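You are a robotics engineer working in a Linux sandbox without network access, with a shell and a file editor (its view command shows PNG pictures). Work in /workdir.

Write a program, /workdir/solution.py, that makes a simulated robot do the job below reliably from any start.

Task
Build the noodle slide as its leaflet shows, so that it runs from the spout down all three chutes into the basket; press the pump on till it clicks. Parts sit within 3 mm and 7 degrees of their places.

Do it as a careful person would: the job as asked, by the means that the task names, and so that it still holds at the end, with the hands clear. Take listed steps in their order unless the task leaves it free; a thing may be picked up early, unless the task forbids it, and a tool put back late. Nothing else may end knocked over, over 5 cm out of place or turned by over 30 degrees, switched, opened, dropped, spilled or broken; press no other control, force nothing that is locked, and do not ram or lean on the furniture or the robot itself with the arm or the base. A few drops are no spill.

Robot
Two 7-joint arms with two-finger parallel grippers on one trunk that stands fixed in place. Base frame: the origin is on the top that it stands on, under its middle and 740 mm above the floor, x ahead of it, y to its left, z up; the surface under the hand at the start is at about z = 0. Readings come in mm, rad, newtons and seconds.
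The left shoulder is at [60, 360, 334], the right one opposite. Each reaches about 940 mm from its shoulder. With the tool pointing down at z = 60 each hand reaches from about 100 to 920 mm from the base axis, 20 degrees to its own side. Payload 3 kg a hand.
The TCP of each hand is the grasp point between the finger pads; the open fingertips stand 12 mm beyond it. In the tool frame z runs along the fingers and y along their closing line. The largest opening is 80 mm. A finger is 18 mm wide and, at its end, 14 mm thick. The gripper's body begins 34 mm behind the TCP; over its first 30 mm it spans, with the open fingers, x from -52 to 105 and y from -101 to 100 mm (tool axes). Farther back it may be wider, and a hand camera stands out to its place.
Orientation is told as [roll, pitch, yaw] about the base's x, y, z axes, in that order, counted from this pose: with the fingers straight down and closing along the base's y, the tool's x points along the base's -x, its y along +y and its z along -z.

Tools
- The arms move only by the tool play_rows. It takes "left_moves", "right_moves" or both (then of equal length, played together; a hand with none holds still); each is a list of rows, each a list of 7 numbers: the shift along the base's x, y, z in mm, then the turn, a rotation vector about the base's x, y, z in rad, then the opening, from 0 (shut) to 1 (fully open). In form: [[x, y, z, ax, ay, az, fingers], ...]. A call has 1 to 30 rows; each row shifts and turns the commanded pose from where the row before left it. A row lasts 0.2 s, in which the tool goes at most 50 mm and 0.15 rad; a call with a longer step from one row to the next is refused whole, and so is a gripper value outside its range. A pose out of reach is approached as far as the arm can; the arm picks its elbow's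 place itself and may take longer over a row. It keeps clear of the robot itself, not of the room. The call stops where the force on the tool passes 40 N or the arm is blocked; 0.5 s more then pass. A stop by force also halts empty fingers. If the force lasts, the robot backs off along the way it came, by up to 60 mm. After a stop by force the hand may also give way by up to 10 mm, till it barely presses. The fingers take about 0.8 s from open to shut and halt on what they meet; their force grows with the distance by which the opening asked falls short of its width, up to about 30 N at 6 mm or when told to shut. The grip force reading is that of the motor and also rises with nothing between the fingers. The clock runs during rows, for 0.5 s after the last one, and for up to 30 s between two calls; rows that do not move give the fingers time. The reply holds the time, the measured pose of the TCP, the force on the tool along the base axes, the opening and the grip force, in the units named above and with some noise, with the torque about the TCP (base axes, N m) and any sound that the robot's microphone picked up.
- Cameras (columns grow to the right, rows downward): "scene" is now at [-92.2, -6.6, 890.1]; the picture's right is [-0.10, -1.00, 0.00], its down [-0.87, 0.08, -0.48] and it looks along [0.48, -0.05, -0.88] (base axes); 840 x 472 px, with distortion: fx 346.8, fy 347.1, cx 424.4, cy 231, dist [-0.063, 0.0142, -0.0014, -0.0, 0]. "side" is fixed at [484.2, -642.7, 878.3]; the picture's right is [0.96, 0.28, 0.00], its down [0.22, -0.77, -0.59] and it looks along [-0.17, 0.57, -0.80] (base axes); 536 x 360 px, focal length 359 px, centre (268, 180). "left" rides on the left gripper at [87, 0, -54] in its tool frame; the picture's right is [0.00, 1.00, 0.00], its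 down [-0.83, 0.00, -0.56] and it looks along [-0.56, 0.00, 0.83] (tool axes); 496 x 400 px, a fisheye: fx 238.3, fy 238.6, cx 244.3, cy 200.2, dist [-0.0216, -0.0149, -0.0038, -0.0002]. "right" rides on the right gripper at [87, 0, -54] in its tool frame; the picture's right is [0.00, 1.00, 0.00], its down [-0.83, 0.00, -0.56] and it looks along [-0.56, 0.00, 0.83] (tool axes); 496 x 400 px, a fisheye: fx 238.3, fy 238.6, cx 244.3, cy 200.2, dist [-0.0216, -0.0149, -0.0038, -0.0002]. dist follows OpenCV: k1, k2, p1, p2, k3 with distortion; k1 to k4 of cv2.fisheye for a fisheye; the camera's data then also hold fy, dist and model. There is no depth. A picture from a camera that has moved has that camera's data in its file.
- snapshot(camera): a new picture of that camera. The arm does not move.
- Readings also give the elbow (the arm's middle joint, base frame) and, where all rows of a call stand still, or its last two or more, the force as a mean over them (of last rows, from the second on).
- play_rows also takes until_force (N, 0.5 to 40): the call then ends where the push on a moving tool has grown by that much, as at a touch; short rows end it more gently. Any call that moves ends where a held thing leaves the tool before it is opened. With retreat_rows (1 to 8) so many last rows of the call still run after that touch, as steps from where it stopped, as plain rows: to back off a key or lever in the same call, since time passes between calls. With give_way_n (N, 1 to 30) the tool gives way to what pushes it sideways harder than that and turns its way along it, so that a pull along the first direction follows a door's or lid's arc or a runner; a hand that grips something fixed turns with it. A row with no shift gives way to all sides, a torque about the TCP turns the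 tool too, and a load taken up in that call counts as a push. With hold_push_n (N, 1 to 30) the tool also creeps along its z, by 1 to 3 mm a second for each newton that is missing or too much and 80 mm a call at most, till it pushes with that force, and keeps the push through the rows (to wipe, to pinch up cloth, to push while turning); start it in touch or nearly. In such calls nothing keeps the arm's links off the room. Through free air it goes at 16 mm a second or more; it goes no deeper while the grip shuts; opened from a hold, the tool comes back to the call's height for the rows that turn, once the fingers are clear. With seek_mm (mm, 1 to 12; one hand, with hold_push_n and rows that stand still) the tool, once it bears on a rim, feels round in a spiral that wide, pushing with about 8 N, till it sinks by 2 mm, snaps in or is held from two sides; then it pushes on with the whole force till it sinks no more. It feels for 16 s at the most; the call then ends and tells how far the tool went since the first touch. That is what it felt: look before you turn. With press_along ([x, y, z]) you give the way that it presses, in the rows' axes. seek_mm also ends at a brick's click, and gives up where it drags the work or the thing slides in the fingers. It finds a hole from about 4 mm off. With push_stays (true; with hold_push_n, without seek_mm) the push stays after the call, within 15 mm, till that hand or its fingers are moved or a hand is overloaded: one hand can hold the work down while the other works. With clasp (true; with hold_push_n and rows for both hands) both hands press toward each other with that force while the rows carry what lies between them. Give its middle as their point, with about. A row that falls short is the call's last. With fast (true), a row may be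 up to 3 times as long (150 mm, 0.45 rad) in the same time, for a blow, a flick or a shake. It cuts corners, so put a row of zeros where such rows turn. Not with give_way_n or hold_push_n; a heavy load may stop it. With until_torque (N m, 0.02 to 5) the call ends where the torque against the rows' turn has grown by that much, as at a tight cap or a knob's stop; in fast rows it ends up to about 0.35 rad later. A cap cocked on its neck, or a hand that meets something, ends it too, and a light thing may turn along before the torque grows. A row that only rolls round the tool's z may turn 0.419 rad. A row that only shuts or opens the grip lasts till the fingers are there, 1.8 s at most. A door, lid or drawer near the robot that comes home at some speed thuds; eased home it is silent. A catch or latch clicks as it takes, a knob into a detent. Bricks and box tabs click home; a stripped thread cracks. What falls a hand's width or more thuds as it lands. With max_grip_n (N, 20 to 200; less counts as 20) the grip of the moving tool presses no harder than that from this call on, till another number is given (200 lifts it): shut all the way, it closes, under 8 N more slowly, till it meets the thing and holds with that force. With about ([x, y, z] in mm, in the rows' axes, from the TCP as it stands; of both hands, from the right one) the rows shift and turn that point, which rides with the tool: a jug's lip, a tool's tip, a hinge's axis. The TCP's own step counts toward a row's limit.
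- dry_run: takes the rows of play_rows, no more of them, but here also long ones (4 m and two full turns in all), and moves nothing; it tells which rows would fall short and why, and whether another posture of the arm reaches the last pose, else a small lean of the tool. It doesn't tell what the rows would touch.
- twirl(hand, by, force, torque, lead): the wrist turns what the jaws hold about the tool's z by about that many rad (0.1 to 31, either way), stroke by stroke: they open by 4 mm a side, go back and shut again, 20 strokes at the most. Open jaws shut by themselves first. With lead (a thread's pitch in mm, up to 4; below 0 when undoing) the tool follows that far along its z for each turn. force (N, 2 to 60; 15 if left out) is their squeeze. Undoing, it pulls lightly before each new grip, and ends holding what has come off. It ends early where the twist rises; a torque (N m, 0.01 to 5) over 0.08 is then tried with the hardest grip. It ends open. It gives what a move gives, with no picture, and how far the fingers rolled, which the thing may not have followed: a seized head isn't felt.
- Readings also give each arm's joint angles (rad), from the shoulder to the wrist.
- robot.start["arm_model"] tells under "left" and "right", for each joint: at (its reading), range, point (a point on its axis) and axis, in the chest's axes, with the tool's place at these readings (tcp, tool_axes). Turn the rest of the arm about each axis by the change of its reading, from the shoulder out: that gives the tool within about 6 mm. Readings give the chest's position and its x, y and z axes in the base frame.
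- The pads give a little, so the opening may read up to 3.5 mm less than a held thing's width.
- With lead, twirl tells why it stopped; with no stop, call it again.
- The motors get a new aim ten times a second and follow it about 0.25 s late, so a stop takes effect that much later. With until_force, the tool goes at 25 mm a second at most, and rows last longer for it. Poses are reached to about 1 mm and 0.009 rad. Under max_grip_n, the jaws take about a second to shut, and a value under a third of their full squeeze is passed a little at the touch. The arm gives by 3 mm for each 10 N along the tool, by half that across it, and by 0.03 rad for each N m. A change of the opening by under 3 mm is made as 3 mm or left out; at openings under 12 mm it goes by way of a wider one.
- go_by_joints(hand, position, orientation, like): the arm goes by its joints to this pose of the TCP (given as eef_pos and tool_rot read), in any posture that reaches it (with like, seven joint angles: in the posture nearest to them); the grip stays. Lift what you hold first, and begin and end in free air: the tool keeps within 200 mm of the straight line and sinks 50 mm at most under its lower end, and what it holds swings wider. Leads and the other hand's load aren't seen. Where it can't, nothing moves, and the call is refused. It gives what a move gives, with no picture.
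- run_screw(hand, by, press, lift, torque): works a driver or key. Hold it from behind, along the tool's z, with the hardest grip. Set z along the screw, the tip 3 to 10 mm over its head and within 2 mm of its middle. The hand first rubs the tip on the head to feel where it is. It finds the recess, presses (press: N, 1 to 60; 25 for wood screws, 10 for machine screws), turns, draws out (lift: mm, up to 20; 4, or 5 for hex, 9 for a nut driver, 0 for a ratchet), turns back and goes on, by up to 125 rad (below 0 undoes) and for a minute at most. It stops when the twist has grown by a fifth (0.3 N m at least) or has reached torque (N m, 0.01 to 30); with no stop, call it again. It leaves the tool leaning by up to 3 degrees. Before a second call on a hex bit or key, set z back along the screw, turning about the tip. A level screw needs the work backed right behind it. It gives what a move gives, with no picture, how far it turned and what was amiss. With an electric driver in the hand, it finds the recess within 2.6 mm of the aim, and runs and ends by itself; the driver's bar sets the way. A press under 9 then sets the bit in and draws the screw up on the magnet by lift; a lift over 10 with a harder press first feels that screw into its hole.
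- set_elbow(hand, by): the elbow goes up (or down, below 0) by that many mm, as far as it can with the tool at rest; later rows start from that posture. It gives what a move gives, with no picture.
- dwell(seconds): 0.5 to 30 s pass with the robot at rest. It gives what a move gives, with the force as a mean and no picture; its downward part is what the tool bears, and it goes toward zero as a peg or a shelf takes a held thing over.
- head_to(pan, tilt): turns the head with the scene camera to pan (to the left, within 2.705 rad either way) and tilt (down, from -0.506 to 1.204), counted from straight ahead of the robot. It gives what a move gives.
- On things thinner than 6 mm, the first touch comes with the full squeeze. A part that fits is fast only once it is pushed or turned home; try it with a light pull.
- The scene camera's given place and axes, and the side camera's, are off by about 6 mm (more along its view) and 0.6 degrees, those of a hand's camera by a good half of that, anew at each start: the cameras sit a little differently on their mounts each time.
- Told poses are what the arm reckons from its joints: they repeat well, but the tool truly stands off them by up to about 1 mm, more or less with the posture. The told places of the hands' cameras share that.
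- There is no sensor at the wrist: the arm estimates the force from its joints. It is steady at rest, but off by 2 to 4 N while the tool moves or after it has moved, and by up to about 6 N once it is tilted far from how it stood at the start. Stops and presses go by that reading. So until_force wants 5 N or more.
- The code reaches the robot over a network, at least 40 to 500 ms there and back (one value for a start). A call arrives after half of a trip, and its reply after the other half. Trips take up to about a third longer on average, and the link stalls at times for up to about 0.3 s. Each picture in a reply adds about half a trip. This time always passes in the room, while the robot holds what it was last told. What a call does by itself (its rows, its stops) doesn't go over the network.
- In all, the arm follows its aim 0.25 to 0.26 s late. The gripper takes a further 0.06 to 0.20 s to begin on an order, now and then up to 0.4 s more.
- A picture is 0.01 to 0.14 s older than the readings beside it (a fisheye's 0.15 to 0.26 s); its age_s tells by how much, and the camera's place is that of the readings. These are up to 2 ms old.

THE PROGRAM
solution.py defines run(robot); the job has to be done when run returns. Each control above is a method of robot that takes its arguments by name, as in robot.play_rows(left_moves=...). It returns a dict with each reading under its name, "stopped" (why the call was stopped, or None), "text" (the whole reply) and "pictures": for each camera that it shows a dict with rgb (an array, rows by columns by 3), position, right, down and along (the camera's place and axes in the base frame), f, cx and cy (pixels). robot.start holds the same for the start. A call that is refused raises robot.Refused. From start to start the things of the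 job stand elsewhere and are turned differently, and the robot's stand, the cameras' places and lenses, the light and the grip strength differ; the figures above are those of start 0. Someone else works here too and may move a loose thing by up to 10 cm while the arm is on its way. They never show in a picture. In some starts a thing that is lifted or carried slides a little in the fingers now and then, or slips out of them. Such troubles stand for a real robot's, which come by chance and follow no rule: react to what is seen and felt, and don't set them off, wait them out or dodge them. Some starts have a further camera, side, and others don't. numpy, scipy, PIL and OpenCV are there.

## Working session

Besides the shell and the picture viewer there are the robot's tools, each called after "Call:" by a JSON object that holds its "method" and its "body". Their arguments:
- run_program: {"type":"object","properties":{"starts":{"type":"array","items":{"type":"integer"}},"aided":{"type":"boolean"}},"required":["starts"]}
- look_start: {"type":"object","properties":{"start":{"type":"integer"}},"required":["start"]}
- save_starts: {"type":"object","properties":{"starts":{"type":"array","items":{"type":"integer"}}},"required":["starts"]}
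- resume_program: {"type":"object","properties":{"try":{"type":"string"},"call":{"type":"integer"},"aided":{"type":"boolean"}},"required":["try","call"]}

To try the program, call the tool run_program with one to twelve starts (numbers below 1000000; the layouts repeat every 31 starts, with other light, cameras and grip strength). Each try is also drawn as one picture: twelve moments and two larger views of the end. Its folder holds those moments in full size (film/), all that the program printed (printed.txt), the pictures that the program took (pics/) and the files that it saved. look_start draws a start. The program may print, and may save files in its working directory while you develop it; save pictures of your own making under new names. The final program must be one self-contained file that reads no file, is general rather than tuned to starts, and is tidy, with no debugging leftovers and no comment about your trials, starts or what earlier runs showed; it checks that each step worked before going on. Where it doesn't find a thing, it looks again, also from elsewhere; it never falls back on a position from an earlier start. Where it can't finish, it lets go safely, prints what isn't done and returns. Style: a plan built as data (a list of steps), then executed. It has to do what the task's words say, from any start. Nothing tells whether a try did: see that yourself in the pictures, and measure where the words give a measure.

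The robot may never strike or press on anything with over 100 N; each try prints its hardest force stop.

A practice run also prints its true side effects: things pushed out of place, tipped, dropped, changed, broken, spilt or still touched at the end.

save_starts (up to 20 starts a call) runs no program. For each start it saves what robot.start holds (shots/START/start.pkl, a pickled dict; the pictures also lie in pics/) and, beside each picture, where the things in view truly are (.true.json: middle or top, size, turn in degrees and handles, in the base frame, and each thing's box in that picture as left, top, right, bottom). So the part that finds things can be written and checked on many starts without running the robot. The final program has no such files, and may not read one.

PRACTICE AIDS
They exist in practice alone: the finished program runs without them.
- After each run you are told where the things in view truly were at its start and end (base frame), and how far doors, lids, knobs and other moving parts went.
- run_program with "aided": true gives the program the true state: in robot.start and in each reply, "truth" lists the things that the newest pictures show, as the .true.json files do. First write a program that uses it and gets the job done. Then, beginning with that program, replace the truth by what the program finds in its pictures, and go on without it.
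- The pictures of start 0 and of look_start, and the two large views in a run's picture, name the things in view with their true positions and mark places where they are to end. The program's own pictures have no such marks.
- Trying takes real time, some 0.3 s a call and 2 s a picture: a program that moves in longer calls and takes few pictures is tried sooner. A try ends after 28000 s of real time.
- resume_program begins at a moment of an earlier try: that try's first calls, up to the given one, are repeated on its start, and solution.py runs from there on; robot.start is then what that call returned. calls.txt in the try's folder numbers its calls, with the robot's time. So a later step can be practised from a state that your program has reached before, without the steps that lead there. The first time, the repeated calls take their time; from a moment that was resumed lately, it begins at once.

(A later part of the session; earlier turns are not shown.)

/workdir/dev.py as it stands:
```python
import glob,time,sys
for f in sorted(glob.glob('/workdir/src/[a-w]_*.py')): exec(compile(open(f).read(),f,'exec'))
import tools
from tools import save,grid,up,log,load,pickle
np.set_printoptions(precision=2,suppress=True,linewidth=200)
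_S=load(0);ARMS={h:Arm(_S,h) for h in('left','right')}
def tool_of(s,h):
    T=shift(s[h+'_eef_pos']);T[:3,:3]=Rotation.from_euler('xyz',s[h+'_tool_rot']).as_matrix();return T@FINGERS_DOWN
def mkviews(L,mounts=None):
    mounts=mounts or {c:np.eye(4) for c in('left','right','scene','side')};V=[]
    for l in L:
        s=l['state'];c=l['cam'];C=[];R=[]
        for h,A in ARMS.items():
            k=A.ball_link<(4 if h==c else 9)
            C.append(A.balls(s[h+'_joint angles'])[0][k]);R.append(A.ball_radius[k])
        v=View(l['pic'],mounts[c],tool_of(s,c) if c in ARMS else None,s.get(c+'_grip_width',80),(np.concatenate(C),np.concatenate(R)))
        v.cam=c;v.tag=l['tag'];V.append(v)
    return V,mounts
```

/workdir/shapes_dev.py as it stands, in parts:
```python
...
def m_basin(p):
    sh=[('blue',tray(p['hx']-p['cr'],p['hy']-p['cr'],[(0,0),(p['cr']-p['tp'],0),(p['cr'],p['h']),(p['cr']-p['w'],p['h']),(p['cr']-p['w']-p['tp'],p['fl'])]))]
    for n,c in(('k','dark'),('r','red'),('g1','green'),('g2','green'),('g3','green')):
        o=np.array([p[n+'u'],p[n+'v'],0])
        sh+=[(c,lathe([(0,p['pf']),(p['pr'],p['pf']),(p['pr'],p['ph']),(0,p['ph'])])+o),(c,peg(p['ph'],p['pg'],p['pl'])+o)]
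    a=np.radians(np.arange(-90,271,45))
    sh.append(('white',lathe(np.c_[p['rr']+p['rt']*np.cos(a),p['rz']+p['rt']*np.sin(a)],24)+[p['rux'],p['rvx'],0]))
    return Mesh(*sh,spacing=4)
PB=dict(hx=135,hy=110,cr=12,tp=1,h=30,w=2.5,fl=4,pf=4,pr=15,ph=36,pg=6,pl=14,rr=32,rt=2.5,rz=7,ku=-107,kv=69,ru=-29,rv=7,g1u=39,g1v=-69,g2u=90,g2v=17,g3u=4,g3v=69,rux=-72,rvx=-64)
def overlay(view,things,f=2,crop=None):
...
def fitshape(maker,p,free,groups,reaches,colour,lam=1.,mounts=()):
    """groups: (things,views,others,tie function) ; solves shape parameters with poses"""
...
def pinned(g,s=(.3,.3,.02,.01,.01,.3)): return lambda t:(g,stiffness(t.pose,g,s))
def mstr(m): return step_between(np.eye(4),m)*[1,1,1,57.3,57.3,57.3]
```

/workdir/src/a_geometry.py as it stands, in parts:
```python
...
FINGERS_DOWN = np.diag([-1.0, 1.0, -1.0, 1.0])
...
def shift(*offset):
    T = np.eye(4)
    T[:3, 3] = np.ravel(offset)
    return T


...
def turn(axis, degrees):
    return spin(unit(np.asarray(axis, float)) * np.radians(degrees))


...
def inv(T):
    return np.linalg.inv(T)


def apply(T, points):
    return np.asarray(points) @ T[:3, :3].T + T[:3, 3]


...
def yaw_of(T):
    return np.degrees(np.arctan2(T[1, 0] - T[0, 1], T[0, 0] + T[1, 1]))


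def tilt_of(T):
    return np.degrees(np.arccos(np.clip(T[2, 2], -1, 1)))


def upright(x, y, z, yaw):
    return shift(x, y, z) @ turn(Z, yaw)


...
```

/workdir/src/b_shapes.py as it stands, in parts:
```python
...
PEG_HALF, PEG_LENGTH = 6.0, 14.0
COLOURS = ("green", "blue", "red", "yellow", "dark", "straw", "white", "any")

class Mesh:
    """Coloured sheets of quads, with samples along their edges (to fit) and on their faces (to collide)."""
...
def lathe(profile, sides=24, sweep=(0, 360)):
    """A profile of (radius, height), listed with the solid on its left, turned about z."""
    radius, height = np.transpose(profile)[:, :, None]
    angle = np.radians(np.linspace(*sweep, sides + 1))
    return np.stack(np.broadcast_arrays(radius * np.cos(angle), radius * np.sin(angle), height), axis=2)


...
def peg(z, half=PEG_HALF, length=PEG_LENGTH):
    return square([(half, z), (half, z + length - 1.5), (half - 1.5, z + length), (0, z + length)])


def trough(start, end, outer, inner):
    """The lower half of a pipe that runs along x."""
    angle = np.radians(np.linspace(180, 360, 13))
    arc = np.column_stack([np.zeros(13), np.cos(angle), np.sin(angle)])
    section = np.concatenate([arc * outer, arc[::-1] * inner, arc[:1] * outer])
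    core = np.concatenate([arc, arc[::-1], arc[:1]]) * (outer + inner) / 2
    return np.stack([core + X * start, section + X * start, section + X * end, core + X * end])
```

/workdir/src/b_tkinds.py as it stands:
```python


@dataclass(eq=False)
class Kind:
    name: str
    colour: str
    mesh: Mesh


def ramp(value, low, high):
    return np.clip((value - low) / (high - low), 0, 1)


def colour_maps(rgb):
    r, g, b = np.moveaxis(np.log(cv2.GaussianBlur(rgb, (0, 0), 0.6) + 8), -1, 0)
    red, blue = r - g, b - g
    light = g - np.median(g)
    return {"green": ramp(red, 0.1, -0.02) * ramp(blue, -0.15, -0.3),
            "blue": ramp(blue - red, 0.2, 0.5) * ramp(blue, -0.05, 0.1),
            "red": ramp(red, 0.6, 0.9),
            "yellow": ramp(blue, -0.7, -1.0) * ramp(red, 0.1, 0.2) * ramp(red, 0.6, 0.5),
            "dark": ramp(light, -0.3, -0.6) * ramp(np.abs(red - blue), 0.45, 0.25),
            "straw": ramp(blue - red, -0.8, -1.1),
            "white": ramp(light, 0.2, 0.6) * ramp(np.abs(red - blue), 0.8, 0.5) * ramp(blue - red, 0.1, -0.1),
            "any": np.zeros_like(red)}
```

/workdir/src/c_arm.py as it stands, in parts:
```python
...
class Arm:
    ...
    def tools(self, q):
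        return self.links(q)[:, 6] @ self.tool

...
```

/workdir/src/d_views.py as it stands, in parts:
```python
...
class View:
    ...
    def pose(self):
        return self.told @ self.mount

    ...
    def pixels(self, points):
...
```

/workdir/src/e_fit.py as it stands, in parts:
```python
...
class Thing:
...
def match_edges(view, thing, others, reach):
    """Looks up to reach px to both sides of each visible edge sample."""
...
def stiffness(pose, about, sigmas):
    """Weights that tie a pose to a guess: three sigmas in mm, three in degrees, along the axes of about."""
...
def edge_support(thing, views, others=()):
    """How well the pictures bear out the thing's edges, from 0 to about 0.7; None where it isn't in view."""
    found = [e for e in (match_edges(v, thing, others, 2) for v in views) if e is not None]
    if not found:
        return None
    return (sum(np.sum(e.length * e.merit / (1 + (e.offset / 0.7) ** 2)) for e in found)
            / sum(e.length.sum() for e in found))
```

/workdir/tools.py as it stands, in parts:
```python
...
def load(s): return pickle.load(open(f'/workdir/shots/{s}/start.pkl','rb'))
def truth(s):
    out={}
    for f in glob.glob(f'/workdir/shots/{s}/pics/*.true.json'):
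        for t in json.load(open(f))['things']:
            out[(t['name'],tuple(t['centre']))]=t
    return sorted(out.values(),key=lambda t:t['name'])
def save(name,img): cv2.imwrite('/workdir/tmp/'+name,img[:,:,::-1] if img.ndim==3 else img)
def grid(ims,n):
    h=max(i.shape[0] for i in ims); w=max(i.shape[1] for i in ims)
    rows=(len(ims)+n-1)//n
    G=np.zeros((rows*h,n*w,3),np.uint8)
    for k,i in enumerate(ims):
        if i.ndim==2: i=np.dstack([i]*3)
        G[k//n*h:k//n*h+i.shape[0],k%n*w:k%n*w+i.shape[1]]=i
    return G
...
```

View /workdir/tmp/a.png

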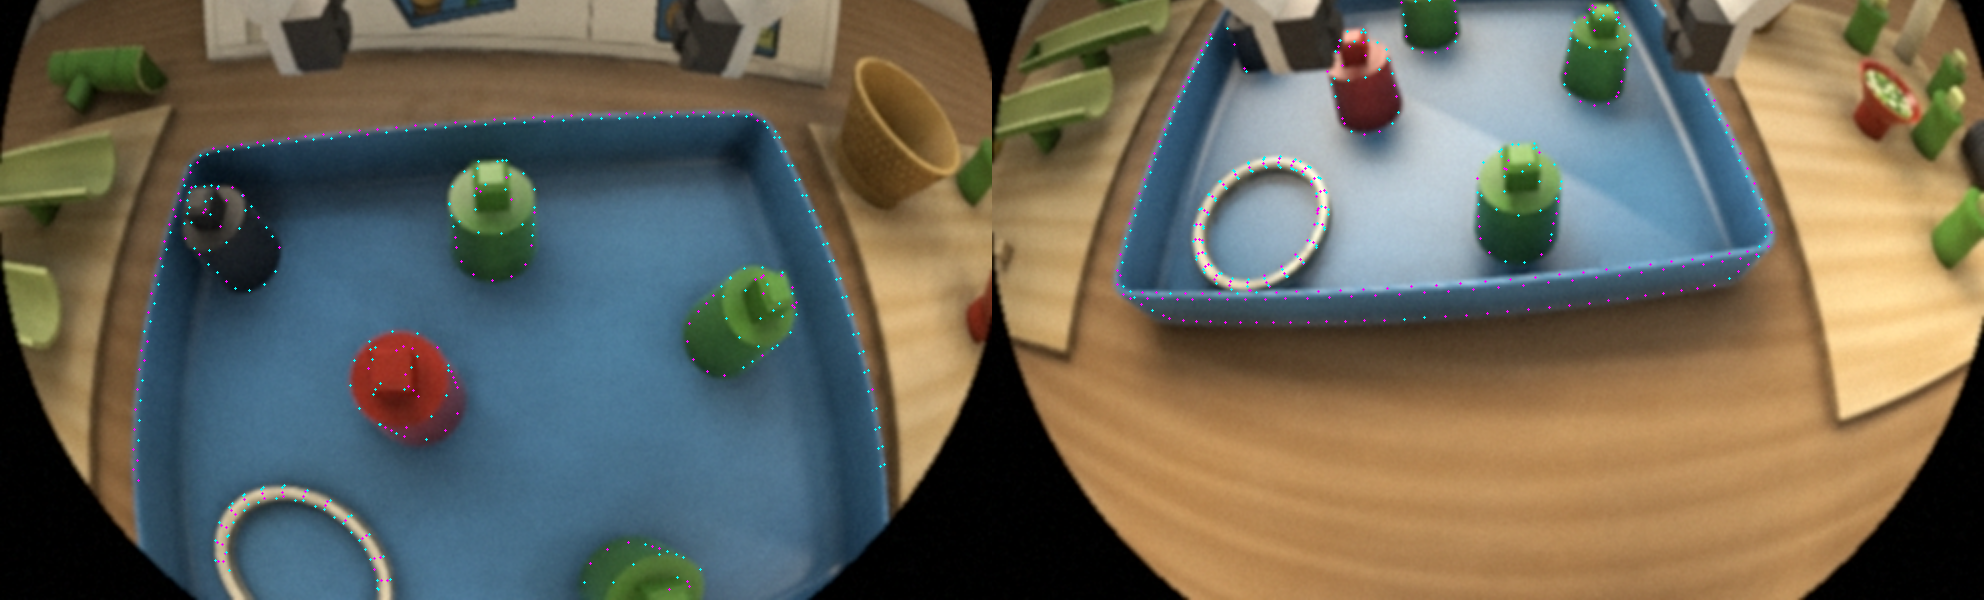

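```bash
cd /workdir; sed -i 's/a=np.radians(np.arange(-90,271,45))/a=np.radians(np.arange(-90,271,30))/' shapes_dev.py
cat > t3.py <<'EOF'
from shapes_dev import *
MO=pickle.load(open('mounts.pkl','rb'))
PB.update({'cr': 14.29, 'tp': 3.64, 'h': 32.61, 'pf': 3, 'pr': 15.2, 'ph': 36, 'pg': 6.06, 'rr': 32.23, 'rt': 2.45, 'rz': 9, 'ku': -108.19, 'kv': 69.88, 'ru': -30.13, 'rv': 7.77, 'g1u': 37.28, 'g1v': -70.21, 'g2u': 89.99, 'g2v': 17.25, 'g3u': 2.34, 'g3v': 69.94, 'rux': -76.02, 'rvx': -62.18})
G=[];allV={}
for run,st,sl in((4,0,range(15,28)),(6,6,[2,3,4,5,10,11,12,13]),(7,30,[2,3,4,5,10,11,12,13])):
    L=log(run);V,M=mkviews(L,MO[run]);allV[run]=V,M
    t=[t for t in tools.truth(st) if 'basin' in t['name']][0]
    for i in sl:
        b=Thing(Kind('basin','blue',None),upright(*t['centre'][:2],0,t['yaw']));tie=pinned(b.pose.copy(),(.5,.5,.5,.1,.1,.1))
        G.append((b,[V[i]],[],tie))
fitshape(m_basin,PB,[k for k in PB if k not in('w','pl')],G,(3,2,2,2,2,2),'blue')
print(np.array([mstr(inv(g[3](g[0])[0])@g[0].pose) for g in G]))
V=allV[4][0]
save('a.png',grid([overlay(G[i][1][0],[G[i][0]],3)[400:1100,200:1200] for i in (6,10)],2))
EOF
python t3.py
```

```text
rms 0.44089759439780707 inl 0.5676232808634349
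{'hx': 134.93, 'hy': 109.66, 'cr': 15.17, 'tp': 1.25, 'h': 33.05, 'w': 2.5, 'fl': 4.0, 'pf': -1.64, 'pr': 15.23, 'ph': 35.88, 'pg': 6.01, 'pl': 14, 'rr': 32.25, 'rt': 2.27, 'rz': 11.18, 'ku': -108.23, 'kv': 69.87, 'ru': -30.0, 'rv': 7.87, 'g1u': 37.33, 'g1v': -70.07, 'g2u': 89.9, 'g2v': 17.43, 'g3u': 2.38, 'g3v': 70.05, 'rux': -75.95, 'rvx': -62.03}
[[ 0.15 -0.09  0.2  -0.01  0.    0.01]
 [-0.1   0.02  0.01  0.01 -0.01  0.02]
 [-0.02 -0.13 -0.28 -0.02 -0.01  0.06]
 [ 0.02  0.2   0.33 -0.   -0.    0.04]
 [-0.11 -0.3  -0.22 -0.01 -0.02  0.07]
 [ 0.08  0.22  0.06  0.02 -0.03  0.01]
 [-0.25 -0.26 -0.23 -0.02 -0.02  0.06]
 [-0.08 -0.13  0.06 -0.02  0.02  0.01]
 [ 0.04 -0.36 -0.23 -0.02 -0.01  0.07]
 [ 0.23  0.08  0.3  -0.01 -0.01  0.03]
 [ 0.06  0.39 -0.03 -0.03 -0.03  0.05]
 [ 0.04 -0.29  0.3  -0.    0.02  0.03]
 [ 0.06  0.14 -0.29 -0.03 -0.01  0.04]
 [ 0.02 -0.13 -0.01 -0.01  0.    0.02]
 [-0.5  -0.29 -0.22 -0.02  0.01  0.  ]
 [ 0.08 -0.35 -0.24 -0.    0.    0.02]
 [ 0.11  0.15 -0.2  -0.01  0.01 -0.  ]
 [-0.2  -1.12  0.14  0.   -0.   -0.01]
 [-0.4  -0.55  0.23 -0.02  0.03  0.06]
 [ 0.15 -0.98 -0.24  0.    0.    0.01]
 [ 0.35 -0.64  0.29 -0.01  0.01  0.04]
 [ 0.19  0.08  0.09 -0.   -0.   -0.05]
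 [-0.06 -0.24  0.43 -0.01  0.01 -0.09]
 [ 0.11 -0.57 -0.3   0.    0.   -0.  ]
 [ 0.19 -0.32  0.13 -0.01  0.02 -0.04]
 [-0.99 -0.67  0.1  -0.02 -0.01 -0.09]
 [-0.34 -0.22  0.17 -0.01  0.02 -0.06]
 [-0.12 -0.56 -0.37  0.    0.   -0.02]
 [ 0.11 -0.8   0.01  0.   -0.01 -0.04]]
```

View /workdir/tmp/a.png

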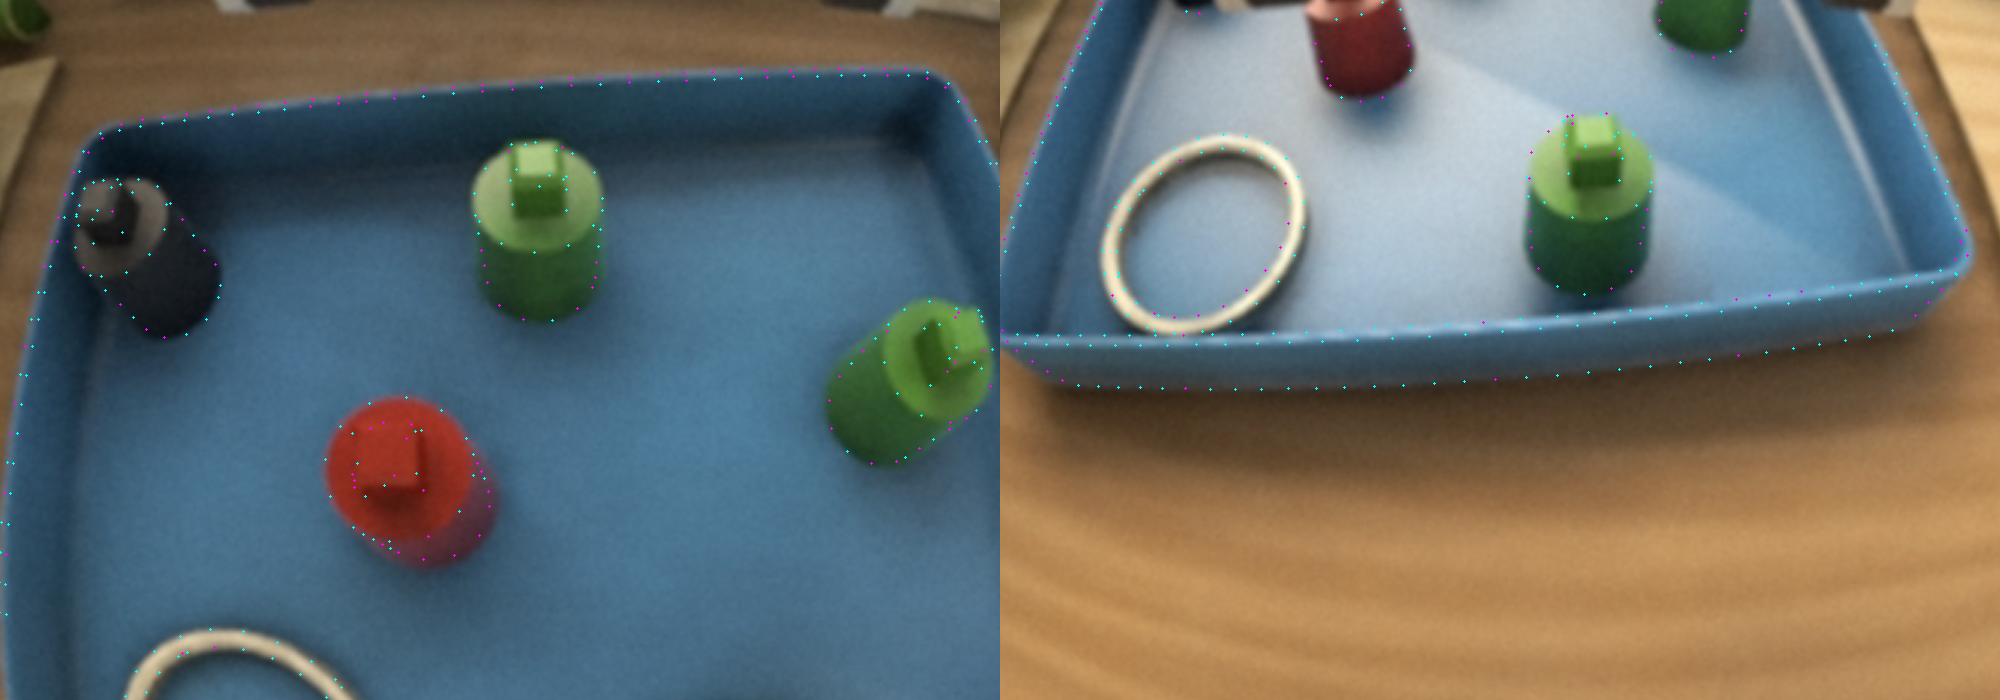

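```bash
cd /workdir; cat > t4.py <<'EOF'
from shapes_dev import *
MO=pickle.load(open('mounts.pkl','rb'))
L=log(7);V,M=mkviews(L,MO[7])
for i,l in enumerate(L[17:],17): print(i,l['tag'],l['cam'],end=' | ')
L4=log(4);V4,M=mkviews(L4,MO[4])
def crop(v,c,r,f):
    p=v.pixels(np.array(c,float));im=cv2.getRectSubPix(np.clip(v.rgb*1.3,0,255).astype('u1'),(2*r,2*r),(float(p[0]),float(p[1])))
    return cv2.resize(im[::-1,::-1],(400,400),interpolation=cv2.INTER_CUBIC)
ims=[crop(V4[42],[559,322,17],130,1),crop(V4[41],[559,322,17],130,1),crop(V4[39],[364,299,32],130,1),crop(V4[40],[364,299,32],100,1),
crop(V4[29],[477,-216,33],70,1),crop(V4[31],[368,-280,25],50,1),crop(V4[37],[465,-405,100],100,1),crop(V4[33],[274,-307,36],45,1)]
save('a.png',grid(ims,4))
EOF
python t4.py
```

```text
17 dish held right | 18 dish side left | 19 dish bottom left | 20 joint held right | 21 joint side left | 22 joint bottom left | 23 spout held left | 24 spout side right | 25 spout bottom right | 26 chute held left | 27 chute side right | 28 chute bottom right | 29 pump right | 30 pump right | 
```

View /workdir/tmp/a.png

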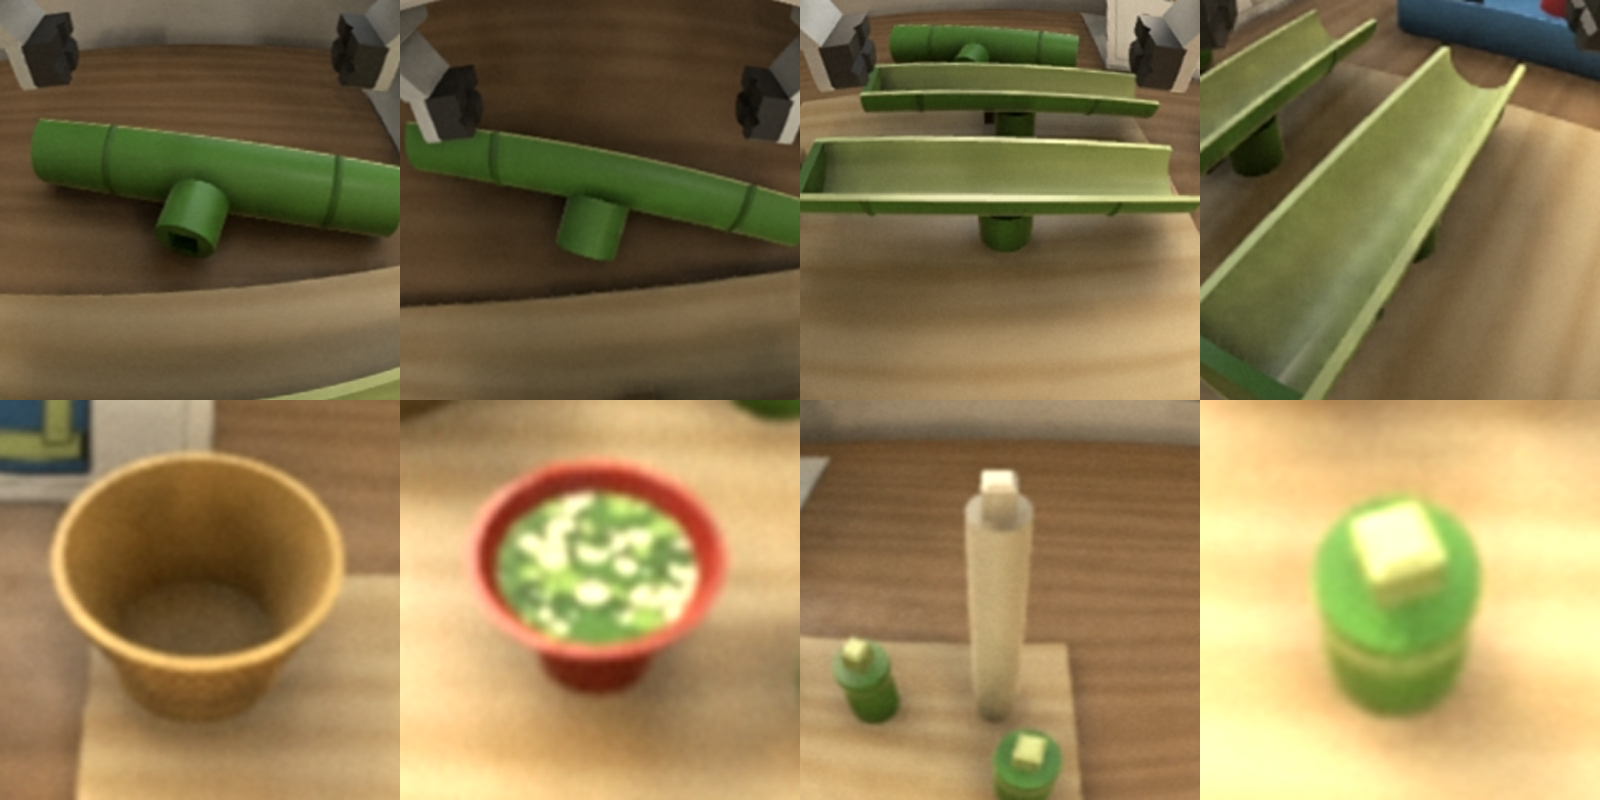

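```bash
cd /workdir; cat > t4.py <<'EOF'
from shapes_dev import *
L=log(7)
ims=[L[i]['pic']['rgb'][::-1,::-1][:,48:448] for i in (20,23,24,25,26,27,28,29)]
save('a.png',grid(ims,4))
for t in tools.truth(30): print(t['name'],t['centre'],t['yaw'],t['tilt'])
print()
for t in tools.truth(6): print(t['name'],t['centre'],t['yaw'],t['tilt'])
EOF
python t4.py
```

```text
bamboo chute [190.0, 157.0, 32.0] -177.0 0
bamboo chute [359.0, 256.0, 32.0] -90.0 0
bamboo chute [435.0, 268.0, 32.0] -87.0 0
bamboo joint [270.0, -427.0, 36.0] 166.0 0
bamboo joint [208.0, -159.0, 15.0] 175.0 90
bamboo joint [199.0, -392.0, 36.0] -127.0 0
bamboo joint [206.0, -450.0, 36.0] 160.0 0
bamboo joint [369.0, -262.0, 36.0] 63.0 0
bamboo joint [220.0, -322.0, 36.0] -60.0 0
noodle basket [444.0, -257.0, 33.0] -93.0 0
noodle slide basin [374.0, -28.0, 25.0] -90.0 0
noodle slide leaflet [641.0, 54.0, 133.0] -82.0 0
riser pipe [445.0, -427.0, 85.0] -93.0 0
spring onion dish [522.0, -380.0, 17.0] 3.0 0
water pump [376.0, -402.0, 28.0] 154.0 90
water spout [430.0, 425.0, 26.0] 2.0 0

bamboo chute [213.0, 388.0, 32.0] 127.0 0
bamboo chute [324.0, 370.0, 32.0] -91.0 0
bamboo chute [519.0, 409.0, 24.0] 50.0 0
bamboo joint [447.0, -231.0, 36.0] 174.0 0
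bamboo joint [202.0, -38.0, 15.0] 179.0 90
bamboo joint [542.0, -266.0, 15.0] 92.0 90
bamboo joint [283.0, -311.0, 36.0] 15.0 0
bamboo joint [367.0, -57.0, 25.0] -180.0 68
bamboo joint [161.0, -126.0, 15.0] -94.0 90
bamboo joint board [355.0, -215.0, 11.0] -90.0 0
noodle basket [455.0, -135.0, 33.0] -90.0 0
noodle slide basin [378.0, 106.0, 25.0] -91.0 0
riser pipe [465.0, -305.0, 85.0] -90.0 0
spring onion dish [167.0, -250.0, 19.0] -19.0 69
water pump [377.0, -167.0, 28.0] 53.0 90
water spout [430.0, 558.0, 17.0] 55.0 25
```

View /workdir/tmp/a.png

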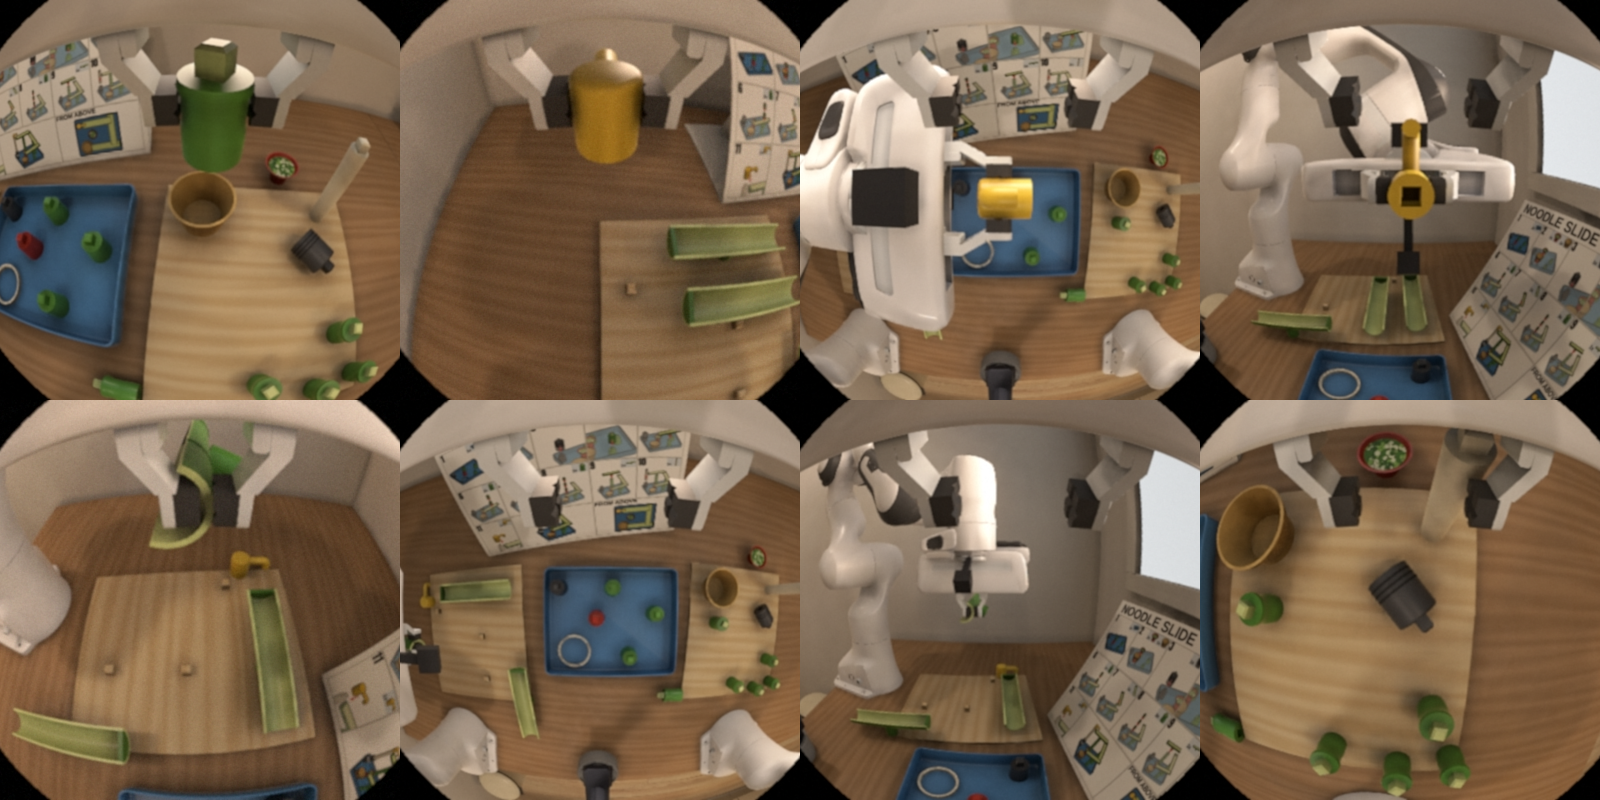

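```bash
cd /workdir; cat >> shapes_dev.py <<'EOF'
def m_chute(p):
    S=shift(0,0,p['zc'])@turn(Y,p['sl'])
    a=np.radians(np.linspace(180,360,13));arc=np.c_[np.zeros(13),np.cos(a),np.sin(a)]
    def strip(*rows): return apply(S,np.stack(rows))
    R,r,x0,x1,t=p['R'],p['r'],p['x0'],p['x1'],p['t']
    return Mesh(('green',apply(S,trough(x0,x1,R,r))),
        ('green',apply(S@turn(Y,90),lathe([(0,x0),(R-.5,x0),(R-.5,x0+t),(0,x0+t)],12,(-90,90)))),
        ('green',lathe([(0,0),(p['br'],0),(p['br'],p['zc']-R+1),(0,p['zc']-R+1)])),spacing=3)
PC=dict(zc=44.5,sl=3,R=20,r=17,x0=-88,x1=88,t=3,br=13)
def m_joint(p):
    return Mesh(('green',lathe([(0,0),(p['r'],0),(p['r'],p['z1']),(p['R'],p['z1']+1),(p['R'],p['h']),(0,p['h'])])),('pale',peg(p['h'],p['pg'],p['pl'])))
PJ=dict(r=14,R=15,z1=36,h=42,pg=6,pl=14)
def m_pump(p):
    return Mesh(('dark',lathe([(0,0),(p['r'],0),(p['r'],p['z1']),(p['r2'],p['h']),(0,p['h'])])),('dark',peg(p['h'],p['pg'],p['pl'])))
PP=dict(r=20,z1=42,r2=18,h=45,pg=6,pl=14)
def m_dish(p):
    return Mesh(('red',lathe([(0,0),(p['r'],0),(p['r'],p['z1']),(p['R'],p['z2']),(p['R'],p['h']),(p['R']-p['w'],p['h']),(p['ri'],p['zi'])])),('any',lathe([(p['ri'],p['zi']),(0,p['zi'])])))
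PD=dict(r=13,z1=16,R=27,z2=32,h=34,w=2,ri=21,zi=29)
def m_basket(p):
    return Mesh(('straw',lathe([(0,0),(p['r'],0),(p['R1'],p['z1']),(p['R'],p['z1']),(p['R'],p['h']),(p['R']-p['w'],p['h']),(p['r']-2,2),(0,2)],32)))
PK=dict(r=27,R1=39,z1=47,R=41,h=50,w=3)
def m_riser(p):
    return Mesh(('any',lathe([(0,0),(p['r'],0),(p['r'],p['h']),(0,p['h'])])),('white',peg(p['h'],p['pg'],p['pl'])))
PR=dict(r=12,h=140,pg=6,pl=14)
def m_spout(p):
    return Mesh(('yellow',lathe([(0,0),(p['r'],0),(p['r'],p['z1']),(p['r2'],p['h']),(0,p['h'])])),
      ('yellow',apply(shift(0,0,p['az'])@turn(Y,90),lathe([(0,10),(p['ar'],10),(p['ar'],p['nx']),(0,p['nx'])],12))),
      ('yellow',lathe([(0,p['nz']),(p['nr'],p['nz']),(p['nr'],p['nt']-3),(p['nr']-3,p['nt']),(0,p['nt'])],12)+[p['nx'],0,0]))
PS=dict(r=14,z1=33,r2=11,h=36,az=27,ar=5,nx=44,nz=12,nr=6,nt=33)
MO=pickle.load(open('mounts.pkl','rb'))
def crop(v,ths,r=None,size=330,gain=1.3):
    t=ths[0];c=v.pixels(t.middle);r=r or int(t.kind.mesh.radius*1.25*v.focal[0]/np.linalg.norm(t.middle-v.eye))+4;f=size/(2*r)
    A=np.array([[f,0,size/2-f*c[0]],[0,f,size/2-f*c[1]]])
    im=cv2.warpAffine(np.clip(v.rgb*gain,0,255).astype('u1'),A,(size,size),flags=cv2.INTER_CUBIC)
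    for t in ths:
        e=match_edges(v,t,[o for o in ths if o is not t],2)
        if e is None: continue
        for (x,y),o,m in zip(v.pixels(e.points)@A[:,:2].T+A[:,2],e.offset,e.merit):
            cv2.circle(im,(int(round(x)),int(round(y))),1,(0,255,255) if abs(o)<.8 and m>.12 else (255,0,255),-1)
    return im[::-1,::-1].copy()
EOF
sed -i 's/"straw", "white", "any")/"straw", "white", "pale", "any")/' src/b_shapes.py
python - <<'EOF'
s=open('/workdir/src/b_tkinds.py').read()
s=s.replace('''            "any"''','''            "pale": ramp(red, 0.2, 0.1) * ramp(red, -0.35, -0.15) * ramp(blue, -0.1, -0.25),
            "any"''')
open('/workdir/src/b_tkinds.py','w').write(s)
EOF
cat > t5.py <<'EOF'
from shapes_dev import *
V4=mkviews(log(4),MO[4])[0];V6=mkviews(log(6),MO[6])[0];V7=mkviews(log(7),MO[7])[0]
K=Kind('chute','green',m_chute(PC))
def st(x,y,z,yaw): return Thing(K,upright(x,y,z,yaw))
a,b=st(364,299,8,-85),st(445,293,8,-83)
best=None
for yaw in(73,-107):
  for roll in(80,-80):
    R=turn(Z,yaw)@turn(X,roll);t=Thing(K,shift([559,322,17]-apply(R,K.mesh.middle))@R)
    fit([t],V4[41:44],reaches=(8,6,4,3));s=edge_support(t,V4[41:44]);print(yaw,roll,s)
    if best is None or s>best[0]: best=s,t
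c=best[1]
fit([a,b,c],V4[38:47],reaches=(8,8,6,4,3,2),ties={t:pinned(t.pose.copy())(t) for t in(a,b)},mounts=[MO[4]['left']]);print(mstr(MO[4]['left']))
G=[(a,V4[38:41]+V4[44:47],[b,c],pinned(a.pose.copy())),(b,V4[38:47],[a,c],pinned(b.pose.copy())),(c,V4[39:44],[a,b],None)]
for V,lst in((V6,[(213,388,8,127),(324,370,8,-91),(519,409,0,50)]),(V7,[(190,157,8,-177),(359,256,8,-90),(435,268,8,-87)])):
    ts=[st(*l) for l in lst]
    for t in ts: G.append((t,V[1:9],[o for o in ts if o is not t],pinned(t.pose.copy(),(1,1,.3,.1,.1,.3))))
fitshape(m_chute,PC,list(PC),G,(4,3,3,2,2,2,2),'green',mounts=[MO[4]['left']]);print(mstr(MO[4]['left']))
for g in G: print(g[0].middle,yaw_of(g[0].pose),tilt_of(g[0].pose))
pickle.dump(MO,open('mounts.pkl','wb'))
save('a.png',grid([crop(V4[i],[t],size=500) for i,t in((39,a),(40,a),(42,c),(43,c))],4))
EOF
python t5.py
```

```text
73 80 0.37928592648286097
73 -80 0.06847392652010512
-107 80 0.08440953333686489
-107 -80 0.33050990434581506
[ 1.88 -0.46 -0.91  0.06 -0.13 -0.31]
rms 0.3817728736127776 inl 0.6683608401596086
{'zc': 41.51, 'sl': 4.91, 'R': 20.15, 'r': 16.86, 'x0': -87.15, 'x1': 87.65, 't': 0.04, 'br': 12.68}
[ 0.26 -1.4   0.37 -0.03  0.19 -0.22]
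[364.54 297.7   32.48] -85.12530001398969 0.005235494407193842
[445.33 291.69  32.48] -83.4387116012269 0.0036271201545809706
[558.98 321.67  17.82] 73.07389308788623 81.49716151313007
[213.54 387.58  32.14] 126.76504778563343 0.05025957195522982
[324.1  370.58  32.49] -90.47746812491518 0.006292034148670622
[520.   409.48  24.46] 50.51303874124541 0.062084079014940695
[190.57 156.82  32.43] -176.82997454853037 0.024637584320832427
[359.42 255.22  32.58] -90.13580839039601 0.01615984954367406
[436.24 267.89  32.66] -87.15376391385347 0.008713939626806682
```

View /workdir/tmp/a.png

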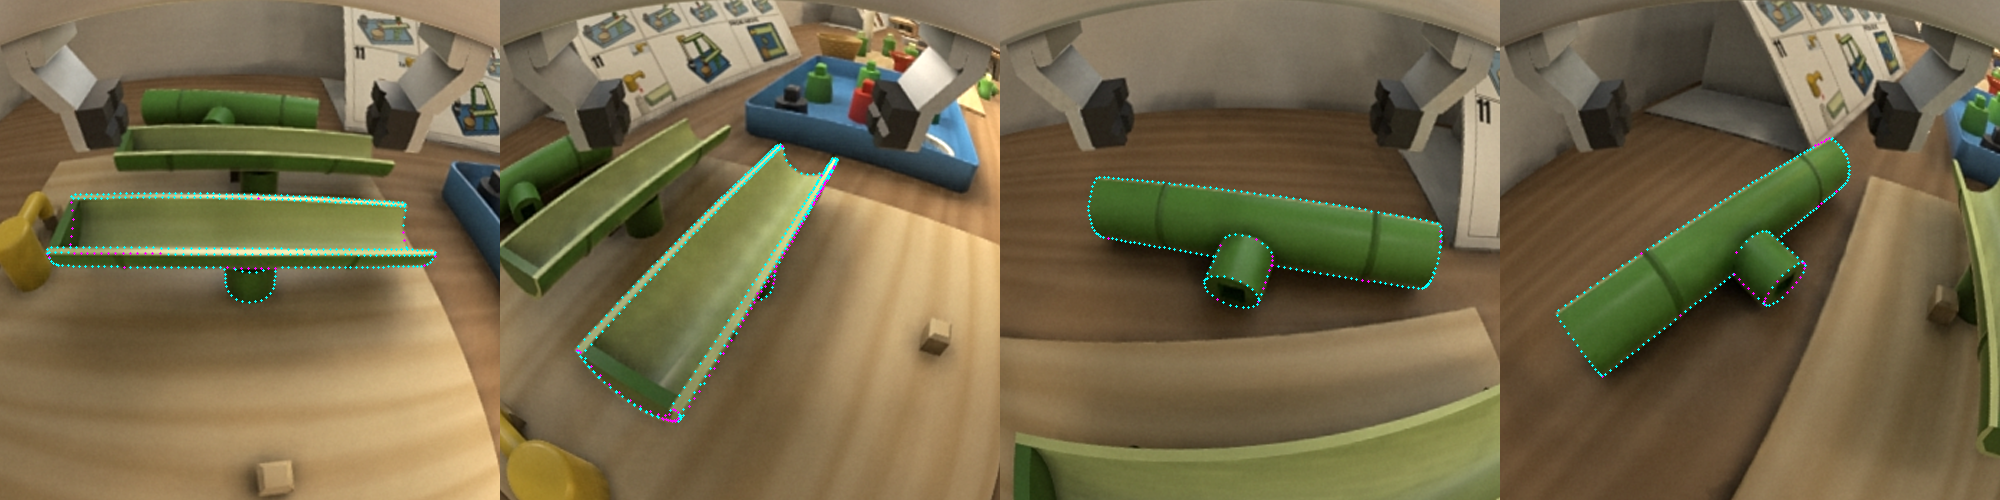

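```bash
cd /workdir; cat > t5.py <<'EOF'
from shapes_dev import *
V4=mkviews(log(4),MO[4])[0];V6=mkviews(log(6),MO[6])[0];V7=mkviews(log(7),MO[7])[0]
def at(K,c,R): return Thing(K,shift(np.array(c)-apply(R,K.mesh.middle))@R)
def multi(K,c,Rs,V):
    res=[]
    for R in Rs:
        t=at(K,c,R);fit([t],V,reaches=(4,3,2),ties={t:(t.pose.copy(),stiffness(t.pose,shift(t.middle),[1,1,1,20,20,20]))});res.append((edge_support(t,V),t))
    res.sort(key=lambda a:-a[0]);print([round(r[0],2) for r in res]);return res[0][1]
ims=[]
pin=lambda t:pinned(t.pose.copy(),(1,1,.3,.1,.1,1))
K=Kind('j','',m_joint(PJ));G=[]
t=at(K,(274,-307,36),turn(Z,21));G.append((t,V4[32:36],[],pin(t)))
t=at(K,(369,-262,36),turn(Z,63));G.append((t,V7[9:17],[],pin(t)))
t=at(K,(283,-311,36),turn(Z,15));G.append((t,V6[9:17],[],pin(t)))
v=V7[20];t=Thing(K,v.tool@inv(upright(369,-262,40,0)@FINGERS_DOWN)@upright(369,-262,8,63));G.append((t,[v],[],pinned(t.pose.copy(),(1,.3,1,.3,1,3))))
t=multi(K,(202,-38,15),[turn(Z,a)@turn(Y,90) for a in range(0,360,30)],V6[1:17]);G.append((t,V6[1:17],[],None))
fitshape(m_joint,PJ,list(PJ),G,(4,3,3,2,2,2),'');ims+=[crop(V4[33],[G[0][0]]),crop(V7[20],[G[3][0]])]
print(inv(v.tool)@G[3][0].pose)
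K=Kind('j','',m_pump(PP));G=[]
t=multi(K,(376,-402,28),[turn(Z,a)@turn(Y,90) for a in range(0,360,30)],V7[29:31]);G.append((t,V7[29:31]+V7[9:17],[],None))
t=multi(K,(377,-167,28),[turn(Z,a)@turn(Y,90) for a in range(0,360,30)],V6[9:17]);G.append((t,V6[9:17],[],None))
fitshape(m_pump,PP,list(PP),G,(3,3,2,2,2),'');ims+=[crop(V7[29],[G[0][0]]),crop(V7[30],[G[0][0]])]
K=Kind('j','',m_dish(PD));G=[]
t=at(K,(368,-280,25),turn(Z,0));G.append((t,V4[28:38],[],pin(t)))
t=at(K,(522,-380,17),turn(Z,0));G.append((t,V7[9:17]+V7[20:21],[],pin(t)))
t=multi(K,(167,-250,19),[turn(Z,a)@turn(Y,69) for a in range(0,360,30)],V6[9:17]);G.append((t,V6[9:17],[],None))
fitshape(m_dish,PD,list(PD),G,(3,3,2,2,2),'');ims+=[crop(V4[31],[G[0][0]]),crop(V6[16],[G[2][0]])]
K=Kind('j','',m_basket(PK));G=[]
t=at(K,(477,-216,33),turn(Z,0));G.append((t,V4[28:38]+V4[22:26],[],pin(t)))
t=at(K,(444,-257,33),turn(Z,0));G.append((t,V7[9:17]+V7[20:21],[],pin(t)))
fitshape(m_basket,PK,list(PK),G,(3,3,2,2,2),'');ims+=[crop(V4[29],[G[0][0]]),crop(V4[23],[G[0][0]])]
K=Kind('j','',m_riser(PR));G=[]
t=at(K,(465,-405,85),turn(Z,0));G.append((t,V4[28:38],[],pin(t)))
t=at(K,(465,-305,85),turn(Z,0));G.append((t,V6[9:17],[],pin(t)))
fitshape(m_riser,PR,list(PR),G,(3,3,2,2,2),'');ims+=[crop(V4[37],[G[0][0]])]
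K=Kind('j','',m_spout(PS));G=[]
t=at(K,(384,432,27),turn(Z,4));G.append((t,V4[38:47],[],pinned(t.pose.copy(),(1,1,1,2,2,1))))
t=at(K,(430,425,26),turn(Z,2));G.append((t,V7[1:9],[],pin(t)))
tl=tool_of(log(7)[24]['state'],'left');t=Thing(K,tl@inv(upright(412,424,33,2)@FINGERS_DOWN)@t.pose);G.append((t,V7[24:26],[],None))
fitshape(m_spout,PS,list(PS),G,(4,3,3,2,2,2),'');ims+=[crop(V4[46],[G[0][0]]),crop(V7[25],[G[2][0]])]
save('a.png',grid(ims,6))
EOF
python t5.py
```

```text
[np.float64(0.31), np.float64(0.18), np.float64(0.17), np.float64(0.15), np.float64(0.13), np.float64(0.13), np.float64(0.12), np.float64(0.12), np.float64(0.12), np.float64(0.11), np.float64(0.1), np.float64(0.1)]
rms 0.406795009679797 inl 0.6150804923656346
{'r': 14.63, 'R': 15.01, 'z1': 35.99, 'h': 42.31, 'pg': 6.13, 'pl': 14.09}
[[-0.41  0.91  0.    0.08]
 [ 0.91  0.41 -0.    0.44]
 [-0.   -0.   -1.   31.95]
 [ 0.    0.    0.    1.  ]]
[np.float64(0.2), np.float64(0.09), np.float64(0.08), np.float64(0.08), np.float64(0.07), np.float64(0.07), np.float64(0.07), np.float64(0.07), np.float64(0.06), np.float64(0.06), np.float64(0.06), np.float64(0.06)]
[np.float64(0.41), np.float64(0.23), np.float64(0.22), np.float64(0.17), np.float64(0.17), np.float64(0.16), np.float64(0.16), np.float64(0.15), np.float64(0.15), np.float64(0.15), np.float64(0.14), np.float64(0.14)]
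rms 0.4292457805615583 inl 0.5826792544588463
{'r': 19.55, 'z1': 43.69, 'r2': 17.86, 'h': 44.15, 'pg': 5.67, 'pl': 14.87}
[np.float64(0.33), np.float64(0.33), np.float64(0.13), np.float64(0.12), np.float64(0.12), np.float64(0.11), np.float64(0.11), np.float64(0.11), np.float64(0.1), np.float64(0.1), np.float64(0.1), np.float64(0.09)]
rms 0.44003939086526356 inl 0.5615176994489443
{'r': 13.48, 'z1': 17.01, 'R': 26.3, 'z2': 33.29, 'h': 32.91, 'w': 0.07, 'ri': 21.14, 'zi': 28.88}
rms 0.5006800570163136 inl 0.518109802998853
{'r': 28.7, 'R1': 38.18, 'z1': 51.45, 'R': 40.42, 'h': 47.89, 'w': 1.38}
rms 0.3820825423567451 inl 0.6554639820695262
{'r': 12.13, 'h': 140.53, 'pg': 6.0, 'pl': 13.79}
rms 0.4097580908356582 inl 0.6163051615566655
{'r': 13.94, 'z1': 33.78, 'r2': 13.75, 'h': 35.24, 'az': 27.51, 'ar': 5.99, 'nx': 41.38, 'nz': 12.18, 'nr': 5.9, 'nt': 31.61}
```

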